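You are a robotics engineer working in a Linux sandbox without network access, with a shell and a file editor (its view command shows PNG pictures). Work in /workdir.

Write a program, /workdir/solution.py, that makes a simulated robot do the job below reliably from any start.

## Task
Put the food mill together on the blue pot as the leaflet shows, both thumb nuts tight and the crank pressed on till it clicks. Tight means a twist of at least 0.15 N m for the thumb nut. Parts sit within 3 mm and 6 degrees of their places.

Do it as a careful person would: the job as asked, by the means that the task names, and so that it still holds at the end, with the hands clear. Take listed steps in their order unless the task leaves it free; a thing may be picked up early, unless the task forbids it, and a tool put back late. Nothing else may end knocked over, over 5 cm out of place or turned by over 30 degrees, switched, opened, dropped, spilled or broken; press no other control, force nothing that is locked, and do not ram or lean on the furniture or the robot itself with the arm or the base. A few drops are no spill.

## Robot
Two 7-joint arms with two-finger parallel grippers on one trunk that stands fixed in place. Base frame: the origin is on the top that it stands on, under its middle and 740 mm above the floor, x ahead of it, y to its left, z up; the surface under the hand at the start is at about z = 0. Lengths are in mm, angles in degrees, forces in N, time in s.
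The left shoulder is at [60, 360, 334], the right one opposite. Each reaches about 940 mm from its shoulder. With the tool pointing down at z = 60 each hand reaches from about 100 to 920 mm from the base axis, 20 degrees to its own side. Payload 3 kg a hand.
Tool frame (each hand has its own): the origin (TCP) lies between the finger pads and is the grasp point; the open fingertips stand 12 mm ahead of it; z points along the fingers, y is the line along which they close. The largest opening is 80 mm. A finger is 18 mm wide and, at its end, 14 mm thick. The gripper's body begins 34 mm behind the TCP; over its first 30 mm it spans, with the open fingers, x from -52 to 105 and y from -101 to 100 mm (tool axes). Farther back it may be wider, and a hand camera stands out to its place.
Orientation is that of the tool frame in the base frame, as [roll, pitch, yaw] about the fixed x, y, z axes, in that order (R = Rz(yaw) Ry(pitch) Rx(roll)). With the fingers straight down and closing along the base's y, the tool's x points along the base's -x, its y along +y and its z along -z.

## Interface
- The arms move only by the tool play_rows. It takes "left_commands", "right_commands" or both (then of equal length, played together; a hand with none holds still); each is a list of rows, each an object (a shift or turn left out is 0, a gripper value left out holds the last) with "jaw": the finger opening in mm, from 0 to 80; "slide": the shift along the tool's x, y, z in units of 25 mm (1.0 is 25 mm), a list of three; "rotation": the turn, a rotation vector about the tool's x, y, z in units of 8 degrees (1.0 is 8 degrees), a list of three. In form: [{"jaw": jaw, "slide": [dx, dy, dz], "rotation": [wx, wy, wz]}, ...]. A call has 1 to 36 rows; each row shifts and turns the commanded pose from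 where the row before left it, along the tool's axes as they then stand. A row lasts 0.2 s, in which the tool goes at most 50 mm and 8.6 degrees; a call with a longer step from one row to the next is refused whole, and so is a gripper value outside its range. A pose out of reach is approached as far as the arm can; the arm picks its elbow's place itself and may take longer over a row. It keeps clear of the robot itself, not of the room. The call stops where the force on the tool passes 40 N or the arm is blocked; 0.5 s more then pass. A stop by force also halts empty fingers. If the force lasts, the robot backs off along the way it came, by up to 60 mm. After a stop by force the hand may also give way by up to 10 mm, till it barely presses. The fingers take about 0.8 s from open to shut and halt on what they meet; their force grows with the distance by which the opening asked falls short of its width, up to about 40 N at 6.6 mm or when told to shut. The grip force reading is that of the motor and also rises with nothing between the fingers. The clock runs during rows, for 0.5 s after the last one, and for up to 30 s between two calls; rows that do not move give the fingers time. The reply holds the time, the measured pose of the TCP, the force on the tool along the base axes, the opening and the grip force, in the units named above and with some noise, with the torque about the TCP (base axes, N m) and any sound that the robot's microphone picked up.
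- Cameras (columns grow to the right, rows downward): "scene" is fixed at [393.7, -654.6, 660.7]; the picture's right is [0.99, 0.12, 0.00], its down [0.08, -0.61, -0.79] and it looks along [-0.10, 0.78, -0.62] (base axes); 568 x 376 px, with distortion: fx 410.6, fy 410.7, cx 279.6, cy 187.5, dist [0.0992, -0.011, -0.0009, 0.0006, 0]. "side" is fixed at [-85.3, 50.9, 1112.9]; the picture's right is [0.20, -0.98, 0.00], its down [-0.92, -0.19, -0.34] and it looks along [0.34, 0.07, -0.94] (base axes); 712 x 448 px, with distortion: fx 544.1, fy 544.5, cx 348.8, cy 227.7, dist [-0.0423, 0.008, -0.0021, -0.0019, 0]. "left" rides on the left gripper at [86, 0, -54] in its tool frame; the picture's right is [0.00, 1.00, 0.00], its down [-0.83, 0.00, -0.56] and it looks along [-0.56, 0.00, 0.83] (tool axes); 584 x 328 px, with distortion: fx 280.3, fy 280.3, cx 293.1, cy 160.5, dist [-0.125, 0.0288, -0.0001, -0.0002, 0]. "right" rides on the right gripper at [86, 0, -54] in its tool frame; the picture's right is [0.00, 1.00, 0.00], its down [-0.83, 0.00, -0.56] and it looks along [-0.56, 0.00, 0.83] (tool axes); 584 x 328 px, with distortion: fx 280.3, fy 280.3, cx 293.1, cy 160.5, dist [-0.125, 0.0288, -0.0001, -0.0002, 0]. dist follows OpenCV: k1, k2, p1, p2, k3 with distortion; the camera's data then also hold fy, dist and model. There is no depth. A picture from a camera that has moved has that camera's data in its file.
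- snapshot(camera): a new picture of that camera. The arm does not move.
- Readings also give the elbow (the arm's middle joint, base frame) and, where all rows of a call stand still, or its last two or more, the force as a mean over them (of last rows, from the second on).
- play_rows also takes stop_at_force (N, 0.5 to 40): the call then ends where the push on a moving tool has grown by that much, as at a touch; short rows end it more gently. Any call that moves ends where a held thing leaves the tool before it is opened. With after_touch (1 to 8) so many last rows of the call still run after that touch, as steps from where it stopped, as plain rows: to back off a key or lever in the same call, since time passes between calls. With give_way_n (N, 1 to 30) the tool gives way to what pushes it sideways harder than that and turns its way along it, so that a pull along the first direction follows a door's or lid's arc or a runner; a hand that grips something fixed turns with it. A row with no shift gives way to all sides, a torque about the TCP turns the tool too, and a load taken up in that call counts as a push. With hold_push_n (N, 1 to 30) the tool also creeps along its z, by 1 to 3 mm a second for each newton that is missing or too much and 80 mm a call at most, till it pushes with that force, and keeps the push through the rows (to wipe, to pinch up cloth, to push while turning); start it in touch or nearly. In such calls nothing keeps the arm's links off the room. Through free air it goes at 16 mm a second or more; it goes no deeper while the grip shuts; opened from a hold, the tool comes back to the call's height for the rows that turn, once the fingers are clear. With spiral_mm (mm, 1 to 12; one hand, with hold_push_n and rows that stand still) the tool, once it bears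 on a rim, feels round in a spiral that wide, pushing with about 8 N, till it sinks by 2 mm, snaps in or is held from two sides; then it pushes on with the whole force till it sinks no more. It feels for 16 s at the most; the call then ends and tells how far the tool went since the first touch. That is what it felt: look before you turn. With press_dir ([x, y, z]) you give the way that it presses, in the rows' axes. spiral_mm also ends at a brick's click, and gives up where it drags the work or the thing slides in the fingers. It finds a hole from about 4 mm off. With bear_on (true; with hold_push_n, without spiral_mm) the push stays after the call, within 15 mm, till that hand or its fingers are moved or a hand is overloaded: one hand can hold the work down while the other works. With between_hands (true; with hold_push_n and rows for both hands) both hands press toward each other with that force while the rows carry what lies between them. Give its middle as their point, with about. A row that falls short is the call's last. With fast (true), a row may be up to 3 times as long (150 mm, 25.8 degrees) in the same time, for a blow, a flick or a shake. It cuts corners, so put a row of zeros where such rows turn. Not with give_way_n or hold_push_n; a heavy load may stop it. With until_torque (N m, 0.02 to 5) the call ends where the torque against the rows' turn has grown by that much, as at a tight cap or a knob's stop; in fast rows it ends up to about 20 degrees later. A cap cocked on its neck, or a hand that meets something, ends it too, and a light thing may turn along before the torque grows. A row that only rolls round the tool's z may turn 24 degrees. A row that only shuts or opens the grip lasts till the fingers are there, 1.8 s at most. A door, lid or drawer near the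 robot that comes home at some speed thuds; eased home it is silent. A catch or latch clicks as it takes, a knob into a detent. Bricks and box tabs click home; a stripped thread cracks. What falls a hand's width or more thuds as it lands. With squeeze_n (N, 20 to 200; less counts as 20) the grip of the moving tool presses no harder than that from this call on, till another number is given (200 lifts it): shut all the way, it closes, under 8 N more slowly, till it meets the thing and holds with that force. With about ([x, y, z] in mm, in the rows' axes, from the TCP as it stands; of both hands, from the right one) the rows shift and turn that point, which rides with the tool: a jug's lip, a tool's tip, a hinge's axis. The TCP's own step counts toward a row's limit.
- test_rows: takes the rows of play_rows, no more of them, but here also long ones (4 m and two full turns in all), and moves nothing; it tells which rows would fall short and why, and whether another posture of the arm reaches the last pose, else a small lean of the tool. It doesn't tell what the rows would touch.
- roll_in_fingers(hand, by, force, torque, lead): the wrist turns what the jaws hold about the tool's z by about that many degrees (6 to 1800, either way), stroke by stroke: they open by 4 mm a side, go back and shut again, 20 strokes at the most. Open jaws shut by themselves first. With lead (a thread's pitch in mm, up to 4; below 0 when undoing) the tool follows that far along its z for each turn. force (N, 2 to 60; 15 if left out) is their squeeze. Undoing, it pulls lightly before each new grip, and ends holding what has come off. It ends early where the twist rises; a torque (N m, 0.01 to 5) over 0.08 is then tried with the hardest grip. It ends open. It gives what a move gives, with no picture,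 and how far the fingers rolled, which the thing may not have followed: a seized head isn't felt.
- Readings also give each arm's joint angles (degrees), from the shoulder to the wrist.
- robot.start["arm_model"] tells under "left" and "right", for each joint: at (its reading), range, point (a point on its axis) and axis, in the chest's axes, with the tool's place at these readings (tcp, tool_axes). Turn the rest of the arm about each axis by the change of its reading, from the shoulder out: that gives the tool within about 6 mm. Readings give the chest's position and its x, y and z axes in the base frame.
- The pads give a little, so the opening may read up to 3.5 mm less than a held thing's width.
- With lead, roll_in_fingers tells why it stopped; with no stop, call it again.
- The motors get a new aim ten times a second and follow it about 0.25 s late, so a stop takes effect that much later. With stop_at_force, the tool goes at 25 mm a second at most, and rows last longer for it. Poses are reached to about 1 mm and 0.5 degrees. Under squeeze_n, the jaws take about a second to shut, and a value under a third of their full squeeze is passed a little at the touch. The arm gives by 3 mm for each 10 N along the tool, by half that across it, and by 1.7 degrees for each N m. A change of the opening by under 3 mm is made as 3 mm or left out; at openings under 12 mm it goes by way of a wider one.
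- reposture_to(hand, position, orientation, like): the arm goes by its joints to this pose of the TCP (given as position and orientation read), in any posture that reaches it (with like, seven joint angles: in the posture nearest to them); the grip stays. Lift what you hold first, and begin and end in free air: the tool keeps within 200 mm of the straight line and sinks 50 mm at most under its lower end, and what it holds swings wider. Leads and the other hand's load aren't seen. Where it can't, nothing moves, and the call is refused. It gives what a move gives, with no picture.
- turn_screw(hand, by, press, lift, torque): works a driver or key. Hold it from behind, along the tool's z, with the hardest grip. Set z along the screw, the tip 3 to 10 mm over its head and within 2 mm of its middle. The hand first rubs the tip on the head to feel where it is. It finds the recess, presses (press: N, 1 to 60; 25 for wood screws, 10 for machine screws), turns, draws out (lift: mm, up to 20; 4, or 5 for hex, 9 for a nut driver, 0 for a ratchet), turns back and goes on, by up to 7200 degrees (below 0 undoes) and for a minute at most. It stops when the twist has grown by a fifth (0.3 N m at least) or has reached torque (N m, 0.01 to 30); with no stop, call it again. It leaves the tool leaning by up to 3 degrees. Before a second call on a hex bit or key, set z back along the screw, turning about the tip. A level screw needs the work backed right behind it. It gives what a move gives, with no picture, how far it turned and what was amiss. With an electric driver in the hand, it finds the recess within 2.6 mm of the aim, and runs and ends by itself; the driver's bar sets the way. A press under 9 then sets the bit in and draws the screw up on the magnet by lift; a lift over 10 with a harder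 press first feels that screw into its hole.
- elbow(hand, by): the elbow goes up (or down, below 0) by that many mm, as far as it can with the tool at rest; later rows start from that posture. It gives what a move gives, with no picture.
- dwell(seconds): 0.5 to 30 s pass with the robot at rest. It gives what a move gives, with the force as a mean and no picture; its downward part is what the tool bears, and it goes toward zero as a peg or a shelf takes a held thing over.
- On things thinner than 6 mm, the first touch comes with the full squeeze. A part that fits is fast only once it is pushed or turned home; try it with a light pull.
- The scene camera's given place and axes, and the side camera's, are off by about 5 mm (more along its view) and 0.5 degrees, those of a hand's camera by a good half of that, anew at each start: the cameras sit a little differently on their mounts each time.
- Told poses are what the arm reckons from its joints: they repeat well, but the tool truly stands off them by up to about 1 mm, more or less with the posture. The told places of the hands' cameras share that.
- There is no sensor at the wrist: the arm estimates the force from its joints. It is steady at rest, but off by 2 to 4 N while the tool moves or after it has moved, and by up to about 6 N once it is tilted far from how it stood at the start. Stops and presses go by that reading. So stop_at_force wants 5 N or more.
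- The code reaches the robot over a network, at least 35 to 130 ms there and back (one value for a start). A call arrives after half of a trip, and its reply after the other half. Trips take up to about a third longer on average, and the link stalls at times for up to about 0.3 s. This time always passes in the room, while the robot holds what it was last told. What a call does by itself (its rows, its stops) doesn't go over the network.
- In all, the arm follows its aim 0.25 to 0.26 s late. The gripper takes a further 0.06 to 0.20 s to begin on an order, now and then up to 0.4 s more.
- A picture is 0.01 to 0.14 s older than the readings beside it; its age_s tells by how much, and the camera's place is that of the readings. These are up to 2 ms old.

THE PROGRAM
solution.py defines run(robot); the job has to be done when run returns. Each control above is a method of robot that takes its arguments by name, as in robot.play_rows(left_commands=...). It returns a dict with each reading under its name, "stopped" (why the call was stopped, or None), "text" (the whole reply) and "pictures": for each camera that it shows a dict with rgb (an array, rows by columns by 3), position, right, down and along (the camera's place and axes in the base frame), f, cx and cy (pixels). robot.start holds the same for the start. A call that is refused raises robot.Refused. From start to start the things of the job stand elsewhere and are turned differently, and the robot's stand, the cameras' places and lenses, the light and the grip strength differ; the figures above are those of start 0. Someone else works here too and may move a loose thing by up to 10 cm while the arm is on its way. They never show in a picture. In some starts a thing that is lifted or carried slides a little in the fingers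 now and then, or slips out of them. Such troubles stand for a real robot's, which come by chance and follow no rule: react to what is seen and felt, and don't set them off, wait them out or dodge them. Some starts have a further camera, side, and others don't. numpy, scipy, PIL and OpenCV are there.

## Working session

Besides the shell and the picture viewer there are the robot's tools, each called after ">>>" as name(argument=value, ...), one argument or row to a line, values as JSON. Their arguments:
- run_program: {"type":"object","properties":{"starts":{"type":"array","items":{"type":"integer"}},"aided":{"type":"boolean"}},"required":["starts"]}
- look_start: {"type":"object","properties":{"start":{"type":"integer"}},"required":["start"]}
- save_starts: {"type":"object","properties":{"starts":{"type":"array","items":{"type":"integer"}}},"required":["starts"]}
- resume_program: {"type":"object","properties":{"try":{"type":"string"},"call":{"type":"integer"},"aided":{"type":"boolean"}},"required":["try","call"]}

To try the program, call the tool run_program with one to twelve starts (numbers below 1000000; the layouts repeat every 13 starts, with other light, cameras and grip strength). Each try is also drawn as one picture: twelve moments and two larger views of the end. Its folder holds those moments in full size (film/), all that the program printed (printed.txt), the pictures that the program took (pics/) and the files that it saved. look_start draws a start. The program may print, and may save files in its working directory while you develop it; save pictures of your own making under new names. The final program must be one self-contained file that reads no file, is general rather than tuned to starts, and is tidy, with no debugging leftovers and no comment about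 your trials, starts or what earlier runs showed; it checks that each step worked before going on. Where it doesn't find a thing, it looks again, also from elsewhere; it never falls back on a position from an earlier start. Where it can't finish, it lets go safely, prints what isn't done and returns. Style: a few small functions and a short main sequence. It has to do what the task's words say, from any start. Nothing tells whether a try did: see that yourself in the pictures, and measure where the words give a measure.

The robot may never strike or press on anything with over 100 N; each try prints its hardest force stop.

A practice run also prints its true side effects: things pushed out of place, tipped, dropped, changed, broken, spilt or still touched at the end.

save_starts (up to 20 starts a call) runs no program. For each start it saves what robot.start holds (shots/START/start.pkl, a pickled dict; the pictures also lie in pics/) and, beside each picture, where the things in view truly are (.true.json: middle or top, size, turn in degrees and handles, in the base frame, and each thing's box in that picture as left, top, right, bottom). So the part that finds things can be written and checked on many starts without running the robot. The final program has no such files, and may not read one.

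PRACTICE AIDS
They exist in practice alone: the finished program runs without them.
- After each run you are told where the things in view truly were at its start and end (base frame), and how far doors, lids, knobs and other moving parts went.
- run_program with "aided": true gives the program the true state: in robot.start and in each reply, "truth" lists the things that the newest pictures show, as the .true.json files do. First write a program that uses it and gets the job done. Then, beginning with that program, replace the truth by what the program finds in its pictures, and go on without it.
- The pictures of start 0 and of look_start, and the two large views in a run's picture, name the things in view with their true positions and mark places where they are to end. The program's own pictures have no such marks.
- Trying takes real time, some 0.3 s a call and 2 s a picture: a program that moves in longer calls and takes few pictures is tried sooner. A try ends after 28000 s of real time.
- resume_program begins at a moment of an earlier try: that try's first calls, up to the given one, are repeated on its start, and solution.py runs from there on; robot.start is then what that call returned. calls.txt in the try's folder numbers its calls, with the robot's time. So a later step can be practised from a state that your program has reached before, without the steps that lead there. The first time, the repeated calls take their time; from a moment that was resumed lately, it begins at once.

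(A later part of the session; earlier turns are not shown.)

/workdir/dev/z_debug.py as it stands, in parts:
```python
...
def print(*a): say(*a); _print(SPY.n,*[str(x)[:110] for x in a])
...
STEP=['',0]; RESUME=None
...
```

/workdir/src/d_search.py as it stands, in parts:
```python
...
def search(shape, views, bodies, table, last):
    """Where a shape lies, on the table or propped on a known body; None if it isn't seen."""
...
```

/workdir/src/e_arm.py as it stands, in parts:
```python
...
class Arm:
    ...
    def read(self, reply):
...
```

>>> run_program(
  starts=[52,53,54,55,56,57,58,59,60,61,62,63],
  aided=true,
)

```text
start 52: the program ran to its end; ended at 1649 s after 829 calls; force stops 0; side effects: none; picture: runs/044_start52/film.png
truly, at the start (base frame, mm): enamel pot middle [183.0, 148.0, 45.0], turned -98.0 degrees; mill bowl middle [364.0, 452.0, 48.0], turned 78.0 degrees; sieve disc middle [72.0, -135.0, 10.0], turned 88.0 degrees; mill paddle middle [326.0, -172.0, 52.0], turned -10.0 degrees; spacer sleeve middle [350.0, 92.0, 8.0], turned -25.0 degrees; cross bar middle [507.0, 53.0, 18.0], turned -80.0 degrees; thumb nut middle [356.0, 22.0, 8.0], turned 136.0 degrees; thumb nut middle [432.0, -220.0, 8.0], turned -8.0 degrees; mill crank middle [165.0, -17.0, 10.0], turned 36.0 degrees; bar rest middle [507.0, 53.0, 7.0], turned -80.0 degrees; leaflet middle [671.0, 126.0, 133.0], turned -89.0 degrees
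truly, at the end (base frame, mm): enamel pot middle [183.0, 147.0, 45.0], turned -98.0 degrees; mill bowl middle [182.0, 148.0, 108.0], turned 82.0 degrees; sieve disc middle [181.0, 148.0, 73.0], turned -157.0 degrees; mill paddle middle [182.0, 145.0, 120.0], turned -36.0 degrees; spacer sleeve middle [181.0, 148.0, 126.0], turned -2.0 degrees; cross bar middle [181.0, 148.0, 139.0], turned -98.0 degrees; thumb nut middle [195.0, 245.0, 151.0], turned 140.0 degrees; thumb nut middle [169.0, 51.0, 151.0], turned 32.0 degrees; mill crank middle [184.0, 179.0, 179.0], turned 84.0 degrees
829 The mill is together.
829 END real 2545 cpu 262

start 53: the program ran to its end; ended at 1602 s after 815 calls; force stops 0; side effects: none; picture: runs/044_start53/film.png
truly, at the start (base frame, mm): enamel pot middle [405.0, 168.0, 45.0], turned -77.0 degrees; mill bowl middle [305.0, 513.0, 48.0], turned 21.0 degrees; sieve disc middle [158.0, -7.0, 10.0], turned -74.0 degrees; mill paddle middle [244.0, -284.0, 52.0], turned 62.0 degrees; spacer sleeve middle [299.0, -46.0, 8.0], turned -23.0 degrees; cross bar middle [416.0, -89.0, 18.0], turned -79.0 degrees; thumb nut middle [202.0, 157.0, 8.0], turned -1.0 degrees; thumb nut middle [494.0, -4.0, 8.0], turned 20.0 degrees; mill crank middle [304.0, -183.0, 10.0], turned 0.0 degrees; leaflet middle [689.0, 239.0, 133.0], turned -83.0 degrees; bar rest middle [416.0, -89.0, 7.0], turned -79.0 degrees
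truly, at the end (base frame, mm): enamel pot middle [405.0, 168.0, 45.0], turned -77.0 degrees; mill bowl middle [406.0, 169.0, 108.0], turned -78.0 degrees; sieve disc middle [405.0, 169.0, 73.0], turned -94.0 degrees; mill paddle middle [407.0, 172.0, 120.0], turned 102.0 degrees; spacer sleeve middle [405.0, 170.0, 126.0], turned -11.0 degrees; cross bar middle [406.0, 169.0, 139.0], turned -78.0 degrees; thumb nut middle [426.0, 73.0, 151.0], turned -32.0 degrees; thumb nut middle [386.0, 265.0, 151.0], turned 6.0 degrees; mill crank middle [405.0, 201.0, 179.0], turned 92.0 degrees
815 The mill is together.
815 END real 2466 cpu 209

start 54: the program ran to its end; ended at 1695 s after 905 calls; force stops 0; side effects: none; picture: runs/044_start54/film.png
truly, at the start (base frame, mm): enamel pot middle [468.0, 1.0, 45.0], turned 175.0 degrees; mill bowl middle [576.0, -336.0, 48.0], turned -65.0 degrees; sieve disc middle [625.0, 223.0, 10.0], turned -5.0 degrees; mill paddle middle [398.0, 463.0, 52.0], turned -5.0 degrees; spacer sleeve middle [691.0, 326.0, 8.0], turned -99.0 degrees; cross bar middle [340.0, 283.0, 18.0], turned 97.0 degrees; thumb nut middle [337.0, 48.0, 8.0], turned 116.0 degrees; thumb nut middle [518.0, 210.0, 8.0], turned -62.0 degrees; mill crank middle [609.0, 41.0, 10.0], turned -101.0 degrees; bar rest middle [340.0, 283.0, 7.0], turned 97.0 degrees; leaflet middle [185.0, -26.0, 133.0], turned 86.0 degrees
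truly, at the end (base frame, mm): enamel pot middle [468.0, 1.0, 45.0], turned 175.0 degrees; mill bowl middle [467.0, 0.0, 108.0], turned -5.0 degrees; sieve disc middle [467.0, 0.0, 73.0], turned -41.0 degrees; mill paddle middle [465.0, -4.0, 120.0], turned -64.0 degrees; spacer sleeve middle [466.0, 0.0, 126.0], turned -120.0 degrees; cross bar middle [467.0, 0.0, 139.0], turned -5.0 degrees; thumb nut middle [565.0, -9.0, 151.0], turned 25.0 degrees; thumb nut middle [369.0, 9.0, 151.0], turned -115.0 degrees; mill crank middle [435.0, 2.0, 179.0], turned 175.0 degrees
905 The mill is together.
905 END real 2589 cpu 209

start 55: the program ran to its end; ended at 1601 s after 840 calls; force stops 0; side effects: none; picture: runs/044_start55/film.png
truly, at the start (base frame, mm): enamel pot middle [622.0, 82.0, 45.0], turned 172.0 degrees; mill bowl middle [925.0, 89.0, 48.0], turned -67.0 degrees; sieve disc middle [433.0, 236.0, 10.0], turned -97.0 degrees; mill paddle middle [84.0, 168.0, 52.0], turned -9.0 degrees; spacer sleeve middle [357.0, -109.0, 8.0], turned 20.0 degrees; cross bar middle [328.0, 29.0, 18.0], turned 179.0 degrees; thumb nut middle [224.0, 243.0, 8.0], turned 128.0 degrees; thumb nut middle [348.0, 124.0, 8.0], turned -102.0 degrees; mill crank middle [325.0, 349.0, 10.0], turned -72.0 degrees; leaflet middle [674.0, -263.0, 133.0], turned 176.0 degrees; bar rest middle [328.0, 29.0, 7.0], turned 179.0 degrees
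truly, at the end (base frame, mm): enamel pot middle [622.0, 82.0, 45.0], turned 172.0 degrees; mill bowl middle [622.0, 82.0, 108.0], turned -8.0 degrees; sieve disc middle [622.0, 83.0, 73.0], turned -105.0 degrees; mill paddle middle [624.0, 80.0, 120.0], turned -7.0 degrees; spacer sleeve middle [621.0, 83.0, 126.0], turned 42.0 degrees; cross bar middle [622.0, 82.0, 139.0], turned 172.0 degrees; thumb nut middle [719.0, 69.0, 151.0], turned 79.0 degrees; thumb nut middle [525.0, 96.0, 151.0], turned -129.0 degrees; mill crank middle [592.0, 86.0, 179.0], turned 172.0 degrees
840 The mill is together.
840 END real 2338 cpu 180

start 56: the program ran to its end; ended at 1598 s after 806 calls; force stops 0; side effects: none; picture: runs/044_start56/film.png
truly, at the start (base frame, mm): enamel pot middle [543.0, 151.0, 45.0], turned 105.0 degrees; mill bowl middle [871.0, 103.0, 48.0], turned -164.0 degrees; sieve disc middle [283.0, 296.0, 10.0], turned 154.0 degrees; mill paddle middle [133.0, -82.0, 52.0], turned -157.0 degrees; spacer sleeve middle [631.0, -86.0, 8.0], turned -19.0 degrees; cross bar middle [333.0, -45.0, 18.0], turned -176.0 degrees; thumb nut middle [101.0, 80.0, 8.0], turned 54.0 degrees; thumb nut middle [305.0, 127.0, 8.0], turned 76.0 degrees; mill crank middle [525.0, -41.0, 10.0], turned 113.0 degrees; leaflet middle [664.0, -269.0, 133.0], turned -169.0 degrees; bar rest middle [333.0, -45.0, 7.0], turned -176.0 degrees
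truly, at the end (base frame, mm): enamel pot middle [543.0, 151.0, 45.0], turned 105.0 degrees; mill bowl middle [543.0, 152.0, 108.0], turned 106.0 degrees; sieve disc middle [544.0, 151.0, 73.0], turned 138.0 degrees; mill paddle middle [543.0, 148.0, 120.0], turned -74.0 degrees; spacer sleeve middle [544.0, 151.0, 126.0], turned -3.0 degrees; cross bar middle [544.0, 151.0, 139.0], turned -75.0 degrees; thumb nut middle [570.0, 57.0, 151.0], turned -11.0 degrees; thumb nut middle [517.0, 246.0, 151.0], turned 41.0 degrees; mill crank middle [552.0, 121.0, 179.0], turned -74.0 degrees
806 The mill is together.
806 END real 2416 cpu 195

start 57: the program ran to its end; ended at 1587 s after 826 calls; force stops 0; side effects: none; picture: runs/044_start57/film.png
truly, at the start (base frame, mm): enamel pot middle [473.0, -48.0, 45.0], turned -92.0 degrees; mill bowl middle [470.0, -321.0, 48.0], turned -107.0 degrees; sieve disc middle [654.0, 218.0, 10.0], turned 18.0 degrees; mill paddle middle [342.0, 388.0, 52.0], turned 149.0 degrees; spacer sleeve middle [444.0, 208.0, 8.0], turned -23.0 degrees; cross bar middle [350.0, 200.0, 18.0], turned 88.0 degrees; thumb nut middle [544.0, 224.0, 8.0], turned 57.0 degrees; thumb nut middle [610.0, 115.0, 8.0], turned 164.0 degrees; mill crank middle [601.0, 348.0, 10.0], turned -30.0 degrees; bar rest middle [350.0, 200.0, 7.0], turned 88.0 degrees
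truly, at the end (base frame, mm): enamel pot middle [473.0, -48.0, 45.0], turned -92.0 degrees; mill bowl middle [473.0, -47.0, 108.0], turned -91.0 degrees; sieve disc middle [473.0, -47.0, 73.0], turned -13.0 degrees; mill paddle middle [475.0, -44.0, 120.0], turned 92.0 degrees; spacer sleeve middle [473.0, -47.0, 126.0], turned -53.0 degrees; cross bar middle [473.0, -47.0, 139.0], turned 89.0 degrees; thumb nut middle [474.0, 51.0, 151.0], turned 4.0 degrees; thumb nut middle [472.0, -145.0, 151.0], turned 112.0 degrees; mill crank middle [473.0, -16.0, 179.0], turned 89.0 degrees
826 The mill is together.
826 END real 2387 cpu 184

start 58: the program ran to its end; ended at 2346 s after 1196 calls; force stops 0; side effects: none; picture: runs/044_start58/film.png
truly, at the start (base frame, mm): enamel pot middle [524.0, 20.0, 45.0], turned 20.0 degrees; mill bowl middle [572.0, -281.0, 48.0], turned -7.0 degrees; sieve disc middle [512.0, 228.0, 10.0], turned 85.0 degrees; mill paddle middle [356.0, 488.0, 52.0], turned -155.0 degrees; spacer sleeve middle [634.0, 248.0, 8.0], turned -121.0 degrees; cross bar middle [311.0, 284.0, 18.0], turned 80.0 degrees; thumb nut middle [348.0, 112.0, 8.0], turned 37.0 degrees; thumb nut middle [707.0, 308.0, 8.0], turned -177.0 degrees; mill crank middle [543.0, 414.0, 10.0], turned 90.0 degrees; bar rest middle [311.0, 284.0, 7.0], turned 80.0 degrees
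truly, at the end (base frame, mm): enamel pot middle [524.0, 22.0, 45.0], turned 20.0 degrees; mill bowl middle [524.0, 22.0, 108.0], turned 19.0 degrees; sieve disc middle [525.0, 22.0, 73.0], turned 74.0 degrees; mill paddle middle [525.0, 25.0, 120.0], turned 142.0 degrees; spacer sleeve middle [526.0, 23.0, 126.0], turned -105.0 degrees; cross bar middle [525.0, 21.0, 139.0], turned 19.0 degrees; thumb nut middle [617.0, 54.0, 151.0], turned -2.0 degrees; thumb nut middle [431.0, -10.0, 151.0], turned 114.0 degrees; mill crank middle [554.0, 33.0, 179.0], turned 19.0 degrees
66 Setback: the bowl slipped out of the fingers
289 Setback: the spacer isn't where it was
379 Setback: the cross bar slipped out of the fingers
426 Setback: no arm can move the cross bar
1026 Setback: the crank slipped out of the fingers
1082 Setback: the crank slipped out of the fingers
1196 The mill is together.
1196 END real 3281 cpu 576

start 59: the program ran to its end; ended at 1643 s after 808 calls; force stops 0; side effects: none; picture: runs/044_start59/film.png
truly, at the start (base frame, mm): enamel pot middle [204.0, 196.0, 45.0], turned -83.0 degrees; mill bowl middle [290.0, 510.0, 48.0], turned -109.0 degrees; sieve disc middle [419.0, 220.0, 10.0], turned -162.0 degrees; mill paddle middle [293.0, -153.0, 52.0], turned -22.0 degrees; spacer sleeve middle [309.0, -312.0, 8.0], turned 102.0 degrees; cross bar middle [483.0, -76.0, 18.0], turned -89.0 degrees; thumb nut middle [396.0, -186.0, 8.0], turned 154.0 degrees; thumb nut middle [154.0, -173.0, 8.0], turned 94.0 degrees; mill crank middle [122.0, -19.0, 10.0], turned 135.0 degrees; leaflet middle [681.0, 139.0, 133.0], turned -100.0 degrees; bar rest middle [483.0, -76.0, 7.0], turned -89.0 degrees
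truly, at the end (base frame, mm): enamel pot middle [203.0, 198.0, 45.0], turned -83.0 degrees; mill bowl middle [203.0, 198.0, 108.0], turned -83.0 degrees; sieve disc middle [203.0, 198.0, 73.0], turned -155.0 degrees; mill paddle middle [204.0, 194.0, 120.0], turned -21.0 degrees; spacer sleeve middle [203.0, 197.0, 126.0], turned 135.0 degrees; cross bar middle [202.0, 197.0, 139.0], turned -83.0 degrees; thumb nut middle [215.0, 100.0, 151.0], turned 174.0 degrees; thumb nut middle [191.0, 295.0, 151.0], turned 26.0 degrees; mill crank middle [207.0, 166.0, 179.0], turned -83.0 degrees
808 The mill is together.
808 END real 2505 cpu 216

start 60: the program ran to its end; ended at 1737 s after 818 calls; force stops 0; side effects: none; picture: runs/044_start60/film.png
truly, at the start (base frame, mm): enamel pot middle [357.0, -197.0, 45.0], turned -1.0 degrees; mill bowl middle [360.0, 116.0, 48.0], turned -8.0 degrees; sieve disc middle [195.0, -295.0, 10.0], turned -97.0 degrees; mill paddle middle [156.0, -654.0, 52.0], turned -57.0 degrees; spacer sleeve middle [242.0, -417.0, 8.0], turned -50.0 degrees; cross bar middle [409.0, -466.0, 18.0], turned -107.0 degrees; thumb nut middle [471.0, -191.0, 8.0], turned 91.0 degrees; thumb nut middle [526.0, -533.0, 8.0], turned 15.0 degrees; mill crank middle [307.0, -611.0, 10.0], turned 164.0 degrees; leaflet middle [671.0, -208.0, 133.0], turned -103.0 degrees; bar rest middle [409.0, -466.0, 7.0], turned -107.0 degrees
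truly, at the end (base frame, mm): enamel pot middle [357.0, -198.0, 45.0], turned -1.0 degrees; mill bowl middle [356.0, -197.0, 108.0], turned -2.0 degrees; sieve disc middle [357.0, -198.0, 73.0], turned -64.0 degrees; mill paddle middle [359.0, -197.0, 120.0], turned 60.0 degrees; spacer sleeve middle [356.0, -198.0, 126.0], turned -21.0 degrees; cross bar middle [356.0, -197.0, 139.0], turned -2.0 degrees; thumb nut middle [258.0, -194.0, 151.0], turned 73.0 degrees; thumb nut middle [454.0, -200.0, 152.0], turned 8.0 degrees; mill crank middle [325.0, -198.0, 179.0], turned 180.0 degrees; scrap tray middle [375.0, 930.0, 13.0], turned -90.0 degrees
818 The mill is together.
818 END real 2446 cpu 211

start 61: the program ran to its end; ended at 1595 s after 825 calls; force stops 0; side effects: none; picture: runs/044_start61/film.png
truly, at the start (base frame, mm): enamel pot middle [505.0, -18.0, 45.0], turned 3.0 degrees; mill bowl middle [441.0, -409.0, 48.0], turned -144.0 degrees; sieve disc middle [717.0, 91.0, 10.0], turned -154.0 degrees; mill paddle middle [504.0, 375.0, 52.0], turned -88.0 degrees; spacer sleeve middle [391.0, 147.0, 8.0], turned 61.0 degrees; cross bar middle [321.0, 171.0, 18.0], turned 90.0 degrees; thumb nut middle [386.0, 26.0, 8.0], turned -9.0 degrees; thumb nut middle [646.0, 197.0, 8.0], turned 25.0 degrees; mill crank middle [394.0, 389.0, 10.0], turned -138.0 degrees; bar rest middle [321.0, 171.0, 7.0], turned 90.0 degrees; leaflet middle [157.0, -47.0, 133.0], turned 90.0 degrees
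truly, at the end (base frame, mm): enamel pot middle [505.0, -17.0, 45.0], turned 3.0 degrees; mill bowl middle [504.0, -17.0, 108.0], turned -178.0 degrees; sieve disc middle [504.0, -18.0, 73.0], turned 178.0 degrees; mill paddle middle [501.0, -19.0, 120.0], turned -117.0 degrees; spacer sleeve middle [503.0, -17.0, 126.0], turned 35.0 degrees; cross bar middle [504.0, -18.0, 139.0], turned 2.0 degrees; thumb nut middle [602.0, -14.0, 151.0], turned -29.0 degrees; thumb nut middle [406.0, -20.0, 151.0], turned -15.0 degrees; mill crank middle [473.0, -19.0, 179.0], turned -178.0 degrees
825 The mill is together.
825 END real 2374 cpu 187

start 62: the program ran to its end; ended at 1768 s after 859 calls; force stops 0; side effects: none; picture: runs/044_start62/film.png
truly, at the start (base frame, mm): enamel pot middle [318.0, -279.0, 45.0], turned 2.0 degrees; mill bowl middle [390.0, 38.0, 48.0], turned -167.0 degrees; sieve disc middle [200.0, -615.0, 10.0], turned 151.0 degrees; mill paddle middle [391.0, -683.0, 52.0], turned 165.0 degrees; spacer sleeve middle [521.0, -163.0, 8.0], turned -48.0 degrees; cross bar middle [472.0, -461.0, 18.0], turned -92.0 degrees; thumb nut middle [438.0, -213.0, 8.0], turned -123.0 degrees; thumb nut middle [551.0, -552.0, 8.0], turned 123.0 degrees; mill crank middle [290.0, -487.0, 10.0], turned 174.0 degrees; leaflet middle [686.0, -140.0, 133.0], turned -82.0 degrees; bar rest middle [472.0, -461.0, 7.0], turned -92.0 degrees
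truly, at the end (base frame, mm): enamel pot middle [318.0, -279.0, 45.0], turned 2.0 degrees; mill bowl middle [319.0, -279.0, 108.0], turned -178.0 degrees; sieve disc middle [319.0, -280.0, 73.0], turned -143.0 degrees; mill paddle middle [316.0, -281.0, 120.0], turned -118.0 degrees; spacer sleeve middle [319.0, -280.0, 126.0], turned -76.0 degrees; cross bar middle [318.0, -280.0, 139.0], turned 2.0 degrees; thumb nut middle [417.0, -276.0, 151.0], turned -141.0 degrees; thumb nut middle [221.0, -283.0, 151.0], turned 160.0 degrees; mill crank middle [349.0, -279.0, 179.0], turned 2.0 degrees; scrap tray middle [375.0, 930.0, 13.0], turned -90.0 degrees
859 The mill is together.
859 END real 2521 cpu 219

start 63: the program ran to its end; ended at 1560 s after 772 calls; force stops 0; side effects: none; picture: runs/044_start63/film.png
truly, at the start (base frame, mm): enamel pot middle [281.0, 173.0, 45.0], turned -76.0 degrees; mill bowl middle [378.0, 428.0, 48.0], turned -88.0 degrees; sieve disc middle [209.0, -50.0, 10.0], turned -118.0 degrees; mill paddle middle [422.0, -262.0, 52.0], turned 38.0 degrees; spacer sleeve middle [474.0, 132.0, 8.0], turned 167.0 degrees; cross bar middle [425.0, -65.0, 18.0], turned -114.0 degrees; thumb nut middle [520.0, 270.0, 8.0], turned 142.0 degrees; thumb nut middle [117.0, -212.0, 8.0], turned 2.0 degrees; mill crank middle [253.0, -252.0, 10.0], turned 175.0 degrees; bar rest middle [425.0, -65.0, 7.0], turned -114.0 degrees; leaflet middle [692.0, 180.0, 133.0], turned -81.0 degrees
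truly, at the end (base frame, mm): enamel pot middle [281.0, 173.0, 45.0], turned -76.0 degrees; mill bowl middle [280.0, 173.0, 108.0], turned -77.0 degrees; sieve disc middle [280.0, 172.0, 73.0], turned -102.0 degrees; mill paddle middle [282.0, 174.0, 120.0], turned 104.0 degrees; spacer sleeve middle [280.0, 171.0, 126.0], turned -180.0 degrees; cross bar middle [280.0, 172.0, 139.0], turned -77.0 degrees; thumb nut middle [302.0, 77.0, 151.0], turned 143.0 degrees; thumb nut middle [257.0, 268.0, 151.0], turned -60.0 degrees; mill crank middle [287.0, 142.0, 179.0], turned -76.0 degrees
772 The mill is together.
772 END real 2379 cpu 194
```

```bash
cd /workdir; pgrep -fa rand.py; grep -c layout v/ra.txt v/rb.txt; grep -h -B6 "SETBACK\|short\|Error" v/ra.txt v/rb.txt | cut -c1-140 | head -80
```

```text
v/ra.txt:24
v/rb.txt:26
layout 0 0
    cross bar seat 0.5s None
    cross bar shift 0.5s None
    cross bar shift 0.5s None
    SETBACK no arm can move the cross bar
--
layout 2 2
    thumb nut shift 12.8s 6.3 left (r390 z14 s-4 l0) -> (r457 z14 s-41 l0)
    crank seat 0.4s None
    crank shift 0.9s 20.7 left (r495 z19 s-32 l-31) -> (r543 z32 s66 l60)
    (overhead carry) crank
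layout 3 3
    SETBACK there is no free way for the left hand
--
    (overhead carry) crank
    (overhead carry) crank
    crank seat 0.7s None
    crank shift 1.4s 15.3 right (r490 z19 s117 l-31) -> (r416 z31 s-11 l60)
layout 16 3
    paddle seat 2.5s 6.5 left (r212 z82 s-68 l45) -> (r634 z149 s-88 l45)
    SETBACK there is no free way for the left hand
--
layout 20 7
    sieve disc seat 16.2s None
    sieve disc shift 4.1s 7.1 left (r678 z23 s-124 l0) -> (r488 z23 s-130 l0)
    cross bar seat 0.4s None
    cross bar shift 0.4s None
    cross bar shift 0.4s None
    SETBACK no arm can move the cross bar
--
    sieve disc shift 2.1s 10.3 left (r524 z23 s33 l8) -> (r572 z23 s14 l8)
    (overhead carry) sieve disc
    spacer seat 19.4s 6.9 right (r320 z17 s-36 l30) -> (r506 z135 s-59 l30)
    cross bar seat 0.5s None
    cross bar shift 0.6s None
    cross bar shift 0.6s None
    SETBACK no arm can move the cross bar
--
    spacer shift 56.1s 6.4 right (r632 z17 s-59 l30) -> (r599 z17 s-39 l30)
    crank seat 0.7s None
    crank shift 0.9s None
    crank shift 0.4s None
    crank shift 0.5s None
    crank shift 0.4s None
    SETBACK no arm can move the crank
--
    crank shift 0.6s 16.7 left (r293 z19 s-128 l-31) -> (r451 z32 s-9 l60)
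layout 47 8
    crank shift 0.2s None
    crank shift 0.2s None
    crank shift 0.2s None
    crank shift 0.2s None
    SETBACK no arm can move the crank
--
    sieve disc shift 4.7s 6.6 right (r256 z23 s1 l30) -> (r640 z23 s9 l30)
    crank seat 0.2s None
    crank shift 0.2s None
    crank shift 0.2s None
    crank shift 0.2s None
    crank shift 0.2s None
    SETBACK no arm can move the crank
```

```bash
cd /workdir && echo "--- 60 tighten ends"; grep -B4 "STEP 9\|STEP 11" runs/044_start60/log.txt | cut -c1-170; echo "--- 53 crank"; awk '/STEP 12/,0' runs/044_start53/log.txt | grep -v "BARRED\|PADDLE" | cut -c1-150 | tail -32; echo "--- 58 bar"; grep -n -A22 "cross bar slipped" runs/044_start58/log.txt | cut -c1-150
```

```text
--- 60 tighten ends
[462 1007s]   turn 44/48 twist 0.22 rest -0.08 4 [(' nut', 258.0, -195.0, 151.0, 77.0), ('bowl', 356.0, -200.0, 108.0, -3.0), (' pot', 357.0, -197.0, 45.0, -1.0)]
[466 1012s]   turn 8/40 twist -0.15 rest -0.06 4 [(' nut', 259.0, -195.0, 151.0, 79.0), ('bowl', 357.0, -198.0, 108.0, -1.0), (' pot', 357.0, -197.0, 45.0, -1.0)]
[470 1017s]   turn 13/31 twist 0.41 rest -0.18 4 [(' nut', 259.0, -195.0, 151.0, 72.0), ('bowl', 357.0, -200.0, 108.0, -3.0), (' pot', 357.0, -198.0, 45.0, -1.0)]
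[473 1022s]     fit#132 BARRED_BOWL 0.78 d [ 0.6 -2.5 -0.1] [-0.   0.2 -2. ] at [ 356.4 -200.1   59.9] tilt 0.2
[473 1022s] STEP 9 mount thumb nut [('bowl', 357.0, -200.0, 108.0, -3.0), (' pot', 357.0, -198.0, 45.0, -1.0)]
--
[664 1412s]   turn 48/48 twist 0.13 rest -0.12 3 [(' nut', 260.0, -192.0, 151.0, 71.0), (' nut', 456.0, -205.0, 152.0, 144.0), ('bowl', 358.0, -199.0, 108.0, -4.0), (' po
[667 1420s]   turn 48/48 twist -0.13 rest -0.03 3 [(' nut', 260.0, -192.0, 151.0, 71.0), (' nut', 455.0, -205.0, 152.0, 96.0), ('bowl', 358.0, -198.0, 108.0, -4.0), (' po
[675 1441s]   turn 48/48 twist 0.29 rest -0.24 3 [(' nut', 260.0, -192.0, 151.0, 71.0), (' nut', 456.0, -205.0, 152.0, 6.0), ('bowl', 358.0, -198.0, 108.0, -4.0), (' pot'
[678 1445s]     fit#152 BARRED_BOWL 0.76 d [ 0.6  1.1 -0.8] [-0.  -0.  -0.7] at [ 357.8 -198.6   59.2] tilt 0.0
[678 1445s] STEP 11 centre_bowl 0 [('bowl', 358.0, -198.0, 108.0, -4.0), (' pot', 357.0, -198.0, 45.0, -1.0)]
--- 53 crank
[758 1484s]     fit#156 CRANK* 0.72 d [ 0.8 -0.1 -1.1] [ 0.3 -1.6 -0.3] at [ 580.6 -100.1   48.8] tilt 1.6
[759 1491s]   feel False left [ 0.8 -0.9  0. ] F [-1.1, -2.0, 0.7]
[765 1505s] plan crank seat 1.3 right (r581 z18 s78 l0) -> (r631 z179 s15 l0)
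[770 1524s]     fit#157 CRANK 0.64 d [-0.5 -0.6 -0.4] [-0.2  0.2 -0.1] at [578.6 -99.5  -0.4] tilt 0.2
[774 1528s]     fit#158 CRANK 0.69 d [-0.1  0.3 -0.5] [-0.1 -0.2  0.1] at [578.5 -99.3  -0.5] tilt 0.2
[774 1528s]     fit#159 CRANK 0.68 d [-0.1  0.1 -0.7] [-0.2 -0.   0. ] at [578.5 -99.2  -0.7] tilt 0.2
[775 1531s]   feel False left [-0.4  0.2  0.6] F [0.8, -0.2, -0.3]
[776 1533s]   shut 17.2
[780 1540s]     fit#160 CRANK* 0.63 d [0.9 3.  1.1] [ 1.9 -0.3  0.1] at [407.  170.1 195.9] tilt 1.7
[780 1540s]     fit#161 CRANK* 0.67 d [1.  3.8 0.7] [ 1.9 -0.1  4.6] at [407.2 170.8 195.4] tilt 1.7
[780 1540s]     fit#162 CRANK* 0.69 d [1.  3.8 0.6] [1.7 0.4 4.2] at [407.1 170.9 195.4] tilt 1.5
[781 1543s]   feel False left [ 0.1 -0.1  0.4] F [0.3, 0.5, -0.7]
[782 1543s]     fit#165 CRANK* 0.64 d [0.7 2.3 1.3] [ 1.6 -0.3  0. ] at [405.3 167.6 178.6] tilt 0.4
[782 1543s]     fit#166 CRANK* 0.68 d [0.8 2.8 0.9] [1.2 0.  3.4] at [405.5 168.2 178.3] tilt 0.9
[782 1543s]     fit#167 CRANK* 0.70 d [0.8 3.  0.9] [1.3 0.2 3.5] at [405.5 168.3 178.2] tilt 0.9
[785 1548s]   feel False left [-0.6 -0.5 -2.2] F [0.6, 0.2, 2.9]
[786 1548s]     fit#170 CRANK* 0.64 d [0.7 2.3 1.3] [ 1.2 -0.2  0. ] at [406.3 169.2 161.4] tilt 0.2
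[786 1548s]     fit#171 CRANK* 0.66 d [0.9 3.1 0.8] [ 1.1 -0.3  3.3] at [406.6 170.  161. ] tilt 0.3
[786 1548s]     fit#172 CRANK* 0.69 d [0.9 3.1 0.8] [1.2 0.  3.5] at [406.6 170.  161. ] tilt 0.2
[789 1551s]     fit#176 CRANK 0.63 d [ 0.1  1.2 -0.1] [-0.6  0.1 -8.7] at [406.3 169.9 161. ] tilt 0.6
[789 1551s]     fit#177 CRANK 0.65 d [ 0.1  1.5 -0.2] [-1.3  0.7 -8.6] at [406.3 170.2 160.9] tilt 1.5
[789 1551s] STEP 13 press_crank [('bowl', 406.0, 169.0, 108.0, -78.0), (' pot', 405.0, 168.0, 45.0, -77.0)]
[799 1576s]   shut 0.0
[803 1582s]   stop: play_rows stopped in row 12 (right hand): the force on the tool changed by as much as was asked; the
[803 1582s]   feel True left [ -0.8   0.  -19.2] F [1.1, 0.2, 1.1]
[808 1589s]   stop: play_rows stopped in row 16 (right hand): the force on the tool changed by as much as was asked; the
[808 1589s]   heard snap
[808 1589s]   feel True left [  0.1  -1.  -26.2] F [0.0, 1.2, 1.8]
[810 1590s] STEP 14 centre_bowl 2 [('bowl', 406.0, 169.0, 108.0, -78.0), (' pot', 405.0, 168.0, 45.0, -77.0)]
[815 1602s] STEP 15 clear_hands [('bowl', 406.0, 169.0, 108.0, -78.0), (' pot', 405.0, 168.0, 45.0, -77.0)]
[815 1602s] The mill is together.
[815 1602s] END real 2466 cpu 209
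--- 58 bar
176:[379 752s] Setback: the cross bar slipped out of the fingers
177-[426 819s]   search LEAFLET [ 204.5 -101.7    0. ] yaw 92 tilt 0
178-[426 819s]   search FULL [522.6  20.8   0. ] yaw 20 tilt 0
179-[426 819s]   search CRANK [521.6 381.9   9.6] yaw 90 tilt 91
180-[426 819s]   search NUT [705.2 306.4   0. ] yaw 0 tilt 0
181-[426 819s]   search NUT [705.  306.5   0. ] yaw -0 tilt 0
182-[426 819s]   search BAR [435.  161.1   0. ] yaw 49 tilt 0
183-[426 819s]     fit#90 BOWL 0.70 d [0.5 0.4 0.5] [0.2 0.2 0.1] at [522.9  21.1  60.5] tilt 0.3
184-[426 819s]     fit#91 POT 0.65 d [-0.9  0.1  0.1] [-0.1  0.3 -0.7] at [521.7  20.9   0.1] tilt 0.3
185-[426 819s] plan cross bar seat None
186-[426 819s] plan cross bar shift None
187-[426 819s] plan cross bar shift None
188-[426 819s] Setback: no arm can move the cross bar
189-[468 901s]   search LEAFLET [ 204.4 -101.3    0. ] yaw 92 tilt 0
190-[468 901s]   search FULL [523.   20.8   0. ] yaw 20 tilt 0
191-[468 901s]   search BAR [435.6 162.2   0. ] yaw 50 tilt 0
192-[468 901s]   search CRANK [521.1 382.4   9.6] yaw 90 tilt 91
193-[468 901s]   search NUT [346.7 111.1   0. ] yaw 0 tilt 0
194-[468 901s]   search NUT [704.8 306.4   0. ] yaw -0 tilt 0
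195-[468 901s]     fit#92 BOWL 0.70 d [-0.3 -0.1  0.2] [ 0. -0. -0.] at [523.6  20.9  60.2] tilt 0.0
196-[468 901s]     fit#93 POT 0.65 d [0.3 0.8 0.7] [-0.2 -0.2  0.9] at [523.3  21.6   0.7] tilt 0.3
197-[468 901s] plan cross bar seat 4.3 left (r426 z17 s77 l45) -> (r578 z153 s55 l45)
198-[473 940s]     fit#94 BAR 0.93 d [ 0.8 -0.3  0.5] [-0.   0.1 -0.4] at [436.4 162.    0.5] tilt 0.1
```

```bash
cd /workdir; cat > dev/t45.py <<'E'
import glob,re,sys,numpy as np
for f in sorted(glob.glob(f'runs/{sys.argv[1]}_*/log.txt')):
    txt=open(f).read()
    for blk in re.split(r'\] STEP ',txt)[1:]:
        if not re.match(r'\d+ tighten',blk): continue
        rows=[]
        for m in re.finditer(r'\[(\d+) \d+s\]   turn (-?\d+)/(\d+) twist ([-\d.]+) rest ([-\d.]+) (\d+) (.*)',blk):
            zs=[float(z) for z in re.findall(r"' nut', [-\d.]+, [-\d.]+, ([\d.]+)",m[7])]
            rows.append((int(m[2]),int(m[3]),float(m[4]),max(zs),int(m[1])))
        loose=[r[2] for r in rows if r[3]>=152]
        c0=int(re.search(r'\[(\d+) ',blk)[1])
        print(f[5:8]+f[14:16],f'calls {rows[-1][4]-c0} n{len(rows):2d} loose {min(loose,default=0):+.2f}..{max(loose,default=0):+.2f} |',*[f'{a}/{b}:{t:+.2f}' + ('!' if z>=152 else '') for a,b,t,z,_ in rows[-4:]])
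E
python dev/t45.py "04[024]"
```

```text
04026 calls 181 n10 loose -0.06..+0.08 | 48/48:+0.07! 28/32:-0.06! 43/48:-0.01 40/37:+0.28
04026 calls 205 n21 loose -0.04..+0.08 | 20/40:-0.01 51/48:+0.04 14/48:-0.03 48/48:+0.46
04027 calls 216 n26 loose -0.29..+0.11 | 17/48:-0.03! 26/48:+0.03! 20/48:-0.03 26/48:+0.27
04027 calls 211 n30 loose -0.21..+0.22 | 23/48:+0.03 10/48:-0.03 38/39:+0.17 11/48:+0.41
04028 calls 186 n10 loose -0.07..+0.07 | 48/48:-0.09 48/48:+0.08 12/48:+0.12 10/48:+0.30
04028 calls 195 n14 loose -0.09..+0.02 | 18/48:-0.03! 28/48:-0.02 25/48:+0.01 38/48:+0.35
04029 calls 187 n13 loose -0.08..+0.09 | 29/48:-0.01 48/48:+0.01 38/48:+0.10 9/48:+0.27
04029 calls 181 n 9 loose -0.11..+0.03 | 15/48:+0.03! 48/48:-0.11! 48/48:-0.08 18/24:+0.29
04030 calls 180 n 7 loose -0.09..+0.07 | 48/48:-0.09! 48/48:+0.07 19/48:+0.08 10/48:+0.31
04030 calls 202 n20 loose -0.08..+0.01 | 24/48:-0.05 13/48:+0.02 35/48:+0.03 13/47:+0.30
04031 calls 180 n 9 loose -0.15..+0.07 | 20/24:+0.07! 15/48:-0.01 48/48:+0.26 12/48:+0.33
04031 calls 181 n 8 loose -0.10..+0.15 | 20/23:+0.07 48/48:+0.08 14/48:+0.10 10/48:+0.33
04033 calls 214 n16 loose -0.28..+0.17 | 27/32:+0.00! 39/48:-0.02! 28/32:+0.16 39/32:+0.27
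04033 calls 207 n21 loose -0.09..+0.08 | 31/48:+0.03 9/40:+0.01 10/32:+0.26 9/21:+0.29
04034 calls 176 n 2 loose -0.01..-0.01 | 52/48:-0.01! 23/48:+0.27
04034 calls 177 n 3 loose -0.03..-0.03 | 27/48:-0.03! 29/48:+0.20 9/48:+0.37
04035 calls 222 n25 loose -0.03..+0.09 | 16/48:-0.02 48/48:+0.15 10/23:+0.14 9/48:+0.44
04035 calls 197 n22 loose -0.21..+0.08 | 16/48:+0.03! 48/48:+0.07 21/48:-0.01 18/48:+0.28
04036 calls 218 n27 loose -0.03..+0.19 | 48/48:+0.13 17/27:-0.01 19/48:+0.08 7/48:+0.47
04036 calls 230 n33 loose -0.17..+0.16 | 23/48:+0.00 33/48:-0.06 23/48:+0.25 8/41:+0.36
04037 calls 205 n18 loose -0.13..+0.07 | 48/48:-0.13! 16/48:+0.06 19/48:+0.25 9/36:+0.37
04037 calls 198 n17 loose -0.07..+0.09 | 24/24:+0.01 26/48:-0.01 31/48:+0.20 20/48:+0.28
04038 calls 213 n24 loose -0.25..+0.16 | 23/48:-0.02 15/48:-0.01 46/48:+0.19 16/48:+0.34
04038 calls 202 n23 loose -0.16..+0.08 | 20/24:-0.16! 48/48:+0.15 13/48:-0.01 51/48:+0.31
04239 calls 194 n13 loose -0.16..+0.03 | 48/48:-0.07 47/48:+0.11 10/48:+0.22 8/48:+0.31
04239 calls 209 n25 loose -0.10..+0.14 | 52/48:+0.17 8/36:+0.20 8/27:+0.20 9/48:+0.39
04241 calls 179 n 6 loose -0.06..+0.02 | 44/48:-0.04! 49/48:-0.02! 33/48:+0.19 12/48:+0.42
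04241 calls 177 n 5 loose +0.00..+0.08 | 20/24:+0.07! 26/48:+0.00! 35/48:+0.12 8/48:+0.37
04242 calls 194 n16 loose -0.14..+0.03 | 18/48:+0.00! 23/48:-0.02! 22/48:-0.01 35/48:+0.28
04242 calls 204 n20 loose -0.14..+0.07 | 21/31:-0.03! 24/48:-0.03 24/48:+0.26 15/24:+0.24
04243 calls 216 n23 loose -0.08..+0.12 | 41/48:-0.03 31/48:-0.03 32/48:+0.07 17/48:+0.29
04243 calls 186 n13 loose -0.03..+0.07 | 17/48:-0.01! 40/48:-0.03! 56/48:+0.24 9/48:+0.19
04244 calls 177 n 3 loose +0.03..+0.03 | 31/48:+0.03! 41/48:+0.00 24/48:+0.40
04244 calls 184 n 2 loose +0.00..+0.00 | 15/24:+0.03 13/48:+0.43
04245 calls 205 n22 loose -0.03..+0.07 | 36/48:+0.02 48/48:+0.13 21/36:+0.03 10/48:+0.31
04245 calls 181 n 8 loose -0.03..+0.02 | 33/48:+0.02! 48/48:+0.08 41/48:+0.18 8/48:+0.36
04246 calls 233 n17 loose -0.13..+0.12 | 24/24:+0.09 48/48:+0.07 22/24:+0.09 17/48:+0.45
04246 calls 176 n 4 loose -0.08..+0.02 | 48/48:-0.08! 21/48:+0.02! 48/48:+0.17 19/48:+0.45
04247 calls 218 n25 loose -0.03..+0.12 | 49/48:-0.01 49/48:-0.01 48/48:+0.08 21/22:+0.28
04247 calls 200 n19 loose -0.16..+0.03 | 16/48:+0.00! 48/48:-0.16! 26/24:+0.13 8/48:+0.53
04248 calls 203 n19 loose -0.01..+0.07 | 24/24:+0.03! 14/48:+0.01 48/48:+0.21 9/48:+0.38
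04248 calls 199 n22 loose -0.34..+0.07 | 29/48:-0.01! 44/48:+0.00! 13/44:+0.00! 53/48:+0.46
04249 calls 176 n 7 loose +0.07..+0.10 | 48/48:+0.10! 48/48:+0.07 46/48:+0.10 32/48:+0.40
04249 calls 202 n16 loose -0.05..+0.13 | 48/48:-0.07 23/48:+0.19 12/48:+0.04 12/48:+0.28
04250 calls 214 n24 loose -0.04..+0.09 | 27/48:-0.04! 48/48:+0.13 23/48:+0.25 9/48:+0.30
04250 calls 222 n26 loose -0.09..+0.11 | 49/48:-0.01! 48/48:-0.11 12/24:+0.14 14/48:+0.54
04251 calls 179 n 8 loose -0.08..+0.07 | 48/48:-0.07! 48/48:-0.08! 24/24:+0.07! 47/48:+0.28
04251 calls 189 n16 loose -0.11..+0.08 | 48/48:+0.07! 23/48:-0.02 28/48:+0.04 25/48:+0.27
04452 calls 191 n13 loose -0.11..+0.12 | 44/48:+0.05 13/36:+0.18 14/23:+0.24 9/48:+0.24
04452 calls 186 n16 loose -0.22..+0.18 | 48/48:-0.22! 12/48:-0.03 52/48:+0.22 9/48:+0.38
04453 calls 220 n29 loose -0.14..+0.09 | 46/48:-0.01 32/48:+0.12 9/48:-0.05 11/48:+0.33
04453 calls 212 n26 loose -0.19..+0.09 | 22/48:-0.02 48/48:+0.09 17/48:+0.25 23/33:+0.51
04454 calls 236 n31 loose -0.14..+0.03 | 48/48:-0.08! 31/48:-0.02 13/48:+0.00 31/48:+0.29
04454 calls 238 n35 loose -0.02..+0.18 | 15/48:-0.02 17/48:-0.02 11/48:-0.02 40/48:+0.42
04455 calls 222 n26 loose -0.05..+0.07 | 26/48:-0.05! 24/48:+0.00 48/48:+0.22 10/48:+0.52
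04455 calls 209 n22 loose -0.13..+0.06 | 16/48:-0.02 32/48:-0.02 48/48:+0.12 14/48:+0.41
04456 calls 194 n18 loose -0.08..+0.02 | 41/48:+0.02! 39/48:-0.02 52/48:+0.24 10/48:+0.44
04456 calls 197 n18 loose -0.02..+0.07 | 16/48:+0.03! 25/48:-0.02 23/48:+0.02 47/48:+0.30
04457 calls 209 n25 loose -0.19..+0.22 | 48/48:+0.18 13/48:+0.00 43/48:+0.19 9/48:+0.36
04457 calls 203 n25 loose -0.22..+0.21 | 32/48:+0.02! 48/48:+0.10 22/48:+0.17 15/48:+0.44
04458 calls 178 n 8 loose -0.09..+0.01 | 48/48:-0.08! 27/48:-0.01! 48/48:+0.14 10/48:+0.39
04458 calls 177 n 8 loose -0.06..+0.07 | 48/48:+0.07! 55/48:-0.02! 48/48:-0.06! 34/48:+0.36
04459 calls 227 n13 loose -0.23..+0.21 | 20/24:-0.11! 28/48:-0.02! 48/48:-0.11 53/48:+0.42
04459 calls 181 n11 loose -0.13..+0.07 | 55/48:+0.03! 56/48:-0.02 29/48:+0.18 10/35:+0.37
04460 calls 193 n19 loose -0.14..+0.10 | 21/48:-0.02 44/48:+0.22 8/40:-0.15 13/31:+0.41
04460 calls 163 n17 loose -0.13..+0.29 | 28/48:-0.03! 48/48:+0.13! 48/48:-0.13! 48/48:+0.29!
04461 calls 212 n22 loose -0.07..+0.02 | 48/48:-0.02! 48/48:-0.14 45/48:+0.13 10/27:+0.39
04461 calls 179 n 5 loose +0.00..+0.00 | 40/48:+0.00! 36/48:+0.00! 52/48:+0.15 10/48:+0.28
04462 calls 183 n 7 loose -0.06..+0.02 | 48/48:-0.06! 47/48:-0.02! 43/48:+0.07 24/48:+0.32
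04462 calls 194 n 6 loose -0.04..+0.00 | 40/48:-0.04! 29/48:+0.00! 22/24:+0.21 19/48:+0.24
04463 calls 183 n 6 loose -0.02..+0.01 | 22/48:-0.01! 24/48:+0.26 9/47:+0.16 18/39:+0.19
04463 calls 181 n 7 loose -0.02..+0.01 | 35/48:-0.02! 45/48:-0.02 34/48:+0.08 12/48:+0.28
```

```bash
cd /workdir && cat > dev/t46.py <<'E'
import glob,re,sys,numpy as np
R=[]
for f in sorted(glob.glob('runs/04[024]_*/log.txt')):
    txt=open(f).read()
    for blk in re.split(r'\] STEP ',txt)[1:]:
        if not re.match(r'\d+ tighten',blk): continue
        for m in re.finditer(r'\[(\d+) \d+s\]   turn (-?\d+)/(\d+) twist ([-\d.]+) rest ([-\d.]+) (\d+) (.*)',blk):
            zs=[float(z) for z in re.findall(r"' nut', [-\d.]+, [-\d.]+, ([\d.]+)",m[7])]
            R.append((int(m[2]),int(m[3]),float(m[4]),max(zs),int(m[6]),float(m[5])))
R=np.array(R); L=R[R[:,3]>=152]
st=L[L[:,4]>3]; ns=L[L[:,4]==3]
print('loose stopped',len(st),np.percentile(st[:,2],[0,.5,2,16,50,84,98,99.5,100]).round(2))
print(' of them within 24 deg',(st[:,0]<=24).sum(),np.percentile(st[st[:,0]<=24,2],[0,.5,2,16,50,84,98,99.5,100]).round(2))
print('loose not stopped (only |t|>.06 logged)',len(ns),'of about',72*48-len(st),np.sort(ns[:,2])[-15:],np.sort(ns[:,2])[:15])
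print(st[np.argsort(-st[:,2])[:8]])
E
python dev/t46.py; grep -A30 "STEP 10" runs/044_start60/log.txt | cut -c1-75 | head -24; grep -A3 "STEP 10" runs/044_start60/log.txt | head -3; sed -n 660,678p runs/044_start60/calls.txt
```

```text
loose stopped 745 [-0.07 -0.05 -0.04 -0.02  0.    0.02  0.04  0.07  0.11]
 of them within 24 deg 338 [-0.07 -0.05 -0.04 -0.02  0.    0.02  0.04  0.08  0.11]
loose not stopped (only |t|>.06 logged) 203 of about 2711 [0.16 0.16 0.16 0.16 0.17 0.18 0.18 0.19 0.19 0.2  0.21 0.21 0.22 0.22
 0.29] [-0.34 -0.29 -0.28 -0.25 -0.23 -0.22 -0.22 -0.22 -0.21 -0.21 -0.21 -0.19
 -0.19 -0.17 -0.16]
[[ 2.20e+01  4.80e+01  1.10e-01  1.54e+02  4.00e+00 -7.00e-02]
 [ 1.10e+01  4.80e+01  9.00e-02  1.54e+02  4.00e+00 -5.00e-02]
 [ 4.50e+01  4.80e+01  8.00e-02  1.53e+02  4.00e+00 -4.00e-02]
 [ 3.60e+01  4.80e+01  7.00e-02  1.53e+02  4.00e+00  2.10e-01]
 [ 2.50e+01  4.80e+01  7.00e-02  1.52e+02  4.00e+00 -1.60e-01]
 [ 1.90e+01  4.80e+01  7.00e-02  1.56e+02  4.00e+00 -2.00e-01]
 [ 4.00e+01  4.80e+01  6.00e-02  1.52e+02  4.00e+00 -5.00e-02]
 [ 2.00e+01  3.30e+01  6.00e-02  1.52e+02  4.00e+00 -1.30e-01]]
[502 1076s] STEP 10 tighten thumb nut [('bowl', 357.0, -200.0, 108.0, -3.0)
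[512 1101s]     fit#151 BARRED_BOWL 0.77 d [-0.8 -0.1 -0.6] [ 0.  -0.   0.1
[513 1105s]   feel False left [ 0.2  0.4 -0.1] F [-0.2, 0.1, 0.9]
[519 1116s]   turn 48/48 twist 0.06 rest -0.1 3 [(' nut', 259.0, -194.0, 15
[525 1131s]   turn 55/48 twist -0.02 rest 0.05 4 [(' nut', 259.0, -194.0, 1
[535 1148s]   turn 19/48 twist 0.02 rest -0.16 4 [(' nut', 258.0, -194.0, 1
[544 1169s]   turn 38/48 twist 0.03 rest -0.19 4 [(' nut', 258.0, -194.0, 1
[565 1210s]   turn 11/48 twist 0.02 rest -0.12 4 [(' nut', 260.0, -193.0, 1
[586 1253s]   turn 24/48 twist 0.01 rest -0.12 4 [(' nut', 259.0, -193.0, 1
[593 1266s]   turn 30/48 twist 0.01 rest -0.15 4 [(' nut', 260.0, -192.0, 1
[599 1280s]   turn 27/48 twist 0.02 rest -0.34 4 [(' nut', 260.0, -192.0, 1
[603 1284s]   turn 13/48 twist 0.01 rest -0.12 4 [(' nut', 260.0, -192.0, 1
[630 1339s]   turn 33/48 twist 0.00 rest -0.14 4 [(' nut', 260.0, -192.0, 1
[633 1345s]   turn 36/39 twist 0.13 rest -0.23 3 [(' nut', 260.0, -192.0, 1
[642 1365s]   turn 38/48 twist -0.02 rest -0.03 4 [(' nut', 260.0, -192.0, 
[649 1378s]   turn 45/48 twist -0.03 rest -0.12 4 [(' nut', 260.0, -192.0, 
[658 1399s]   turn 28/48 twist -0.03 rest -0.1 4 [(' nut', 260.0, -192.0, 1
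[664 1412s]   turn 48/48 twist 0.13 rest -0.12 3 [(' nut', 260.0, -192.0, 1
[667 1420s]   turn 48/48 twist -0.13 rest -0.03 3 [(' nut', 260.0, -192.0, 
[675 1441s]   turn 48/48 twist 0.29 rest -0.24 3 [(' nut', 260.0, -192.0, 1
[678 1445s]     fit#152 BARRED_BOWL 0.76 d [ 0.6  1.1 -0.8] [-0.  -0.  -0.7
[678 1445s] STEP 11 centre_bowl 0 [('bowl', 358.0, -198.0, 108.0, -4.0), ('
[683 1457s] plan bowl seat 0.5 left (r606 z124 s16 l-0) -> (r606 z124 s16 l
[688 1469s]     fit#153 BARRED_BOWL 0.76 d [-0.5  0.2  0.1] [ 0.1  0.2 -0.4
[502 1076s] STEP 10 tighten thumb nut [('bowl', 357.0, -200.0, 108.0, -3.0), (' pot', 357.0, -198.0, 45.0, -1.0)]
[512 1101s]     fit#151 BARRED_BOWL 0.77 d [-0.8 -0.1 -0.6] [ 0.  -0.   0.1] at [ 357.2 -199.7   59.4] tilt 0.0
[513 1105s]   feel False left [ 0.2  0.4 -0.1] F [-0.2, 0.1, 0.9]
660 1403.2 s play_rows
661 1404.4 s play_rows
662 1405.7 s play_rows
663 1409.9 s play_rows
664 1411.9 s play_rows
665 1413.2 s play_rows
666 1418.2 s play_rows
667 1420.3 s play_rows
668 1421.7 s play_rows
669 1424.4 s play_rows
670 1425.7 s play_rows
671 1431.2 s play_rows
672 1433.2 s play_rows
673 1434.7 s play_rows
674 1438.6 s play_rows
675 1440.6 s play_rows
676 1443.3 s play_rows
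677 1444.9 s play_rows
678 1445.1 s snapshot
```

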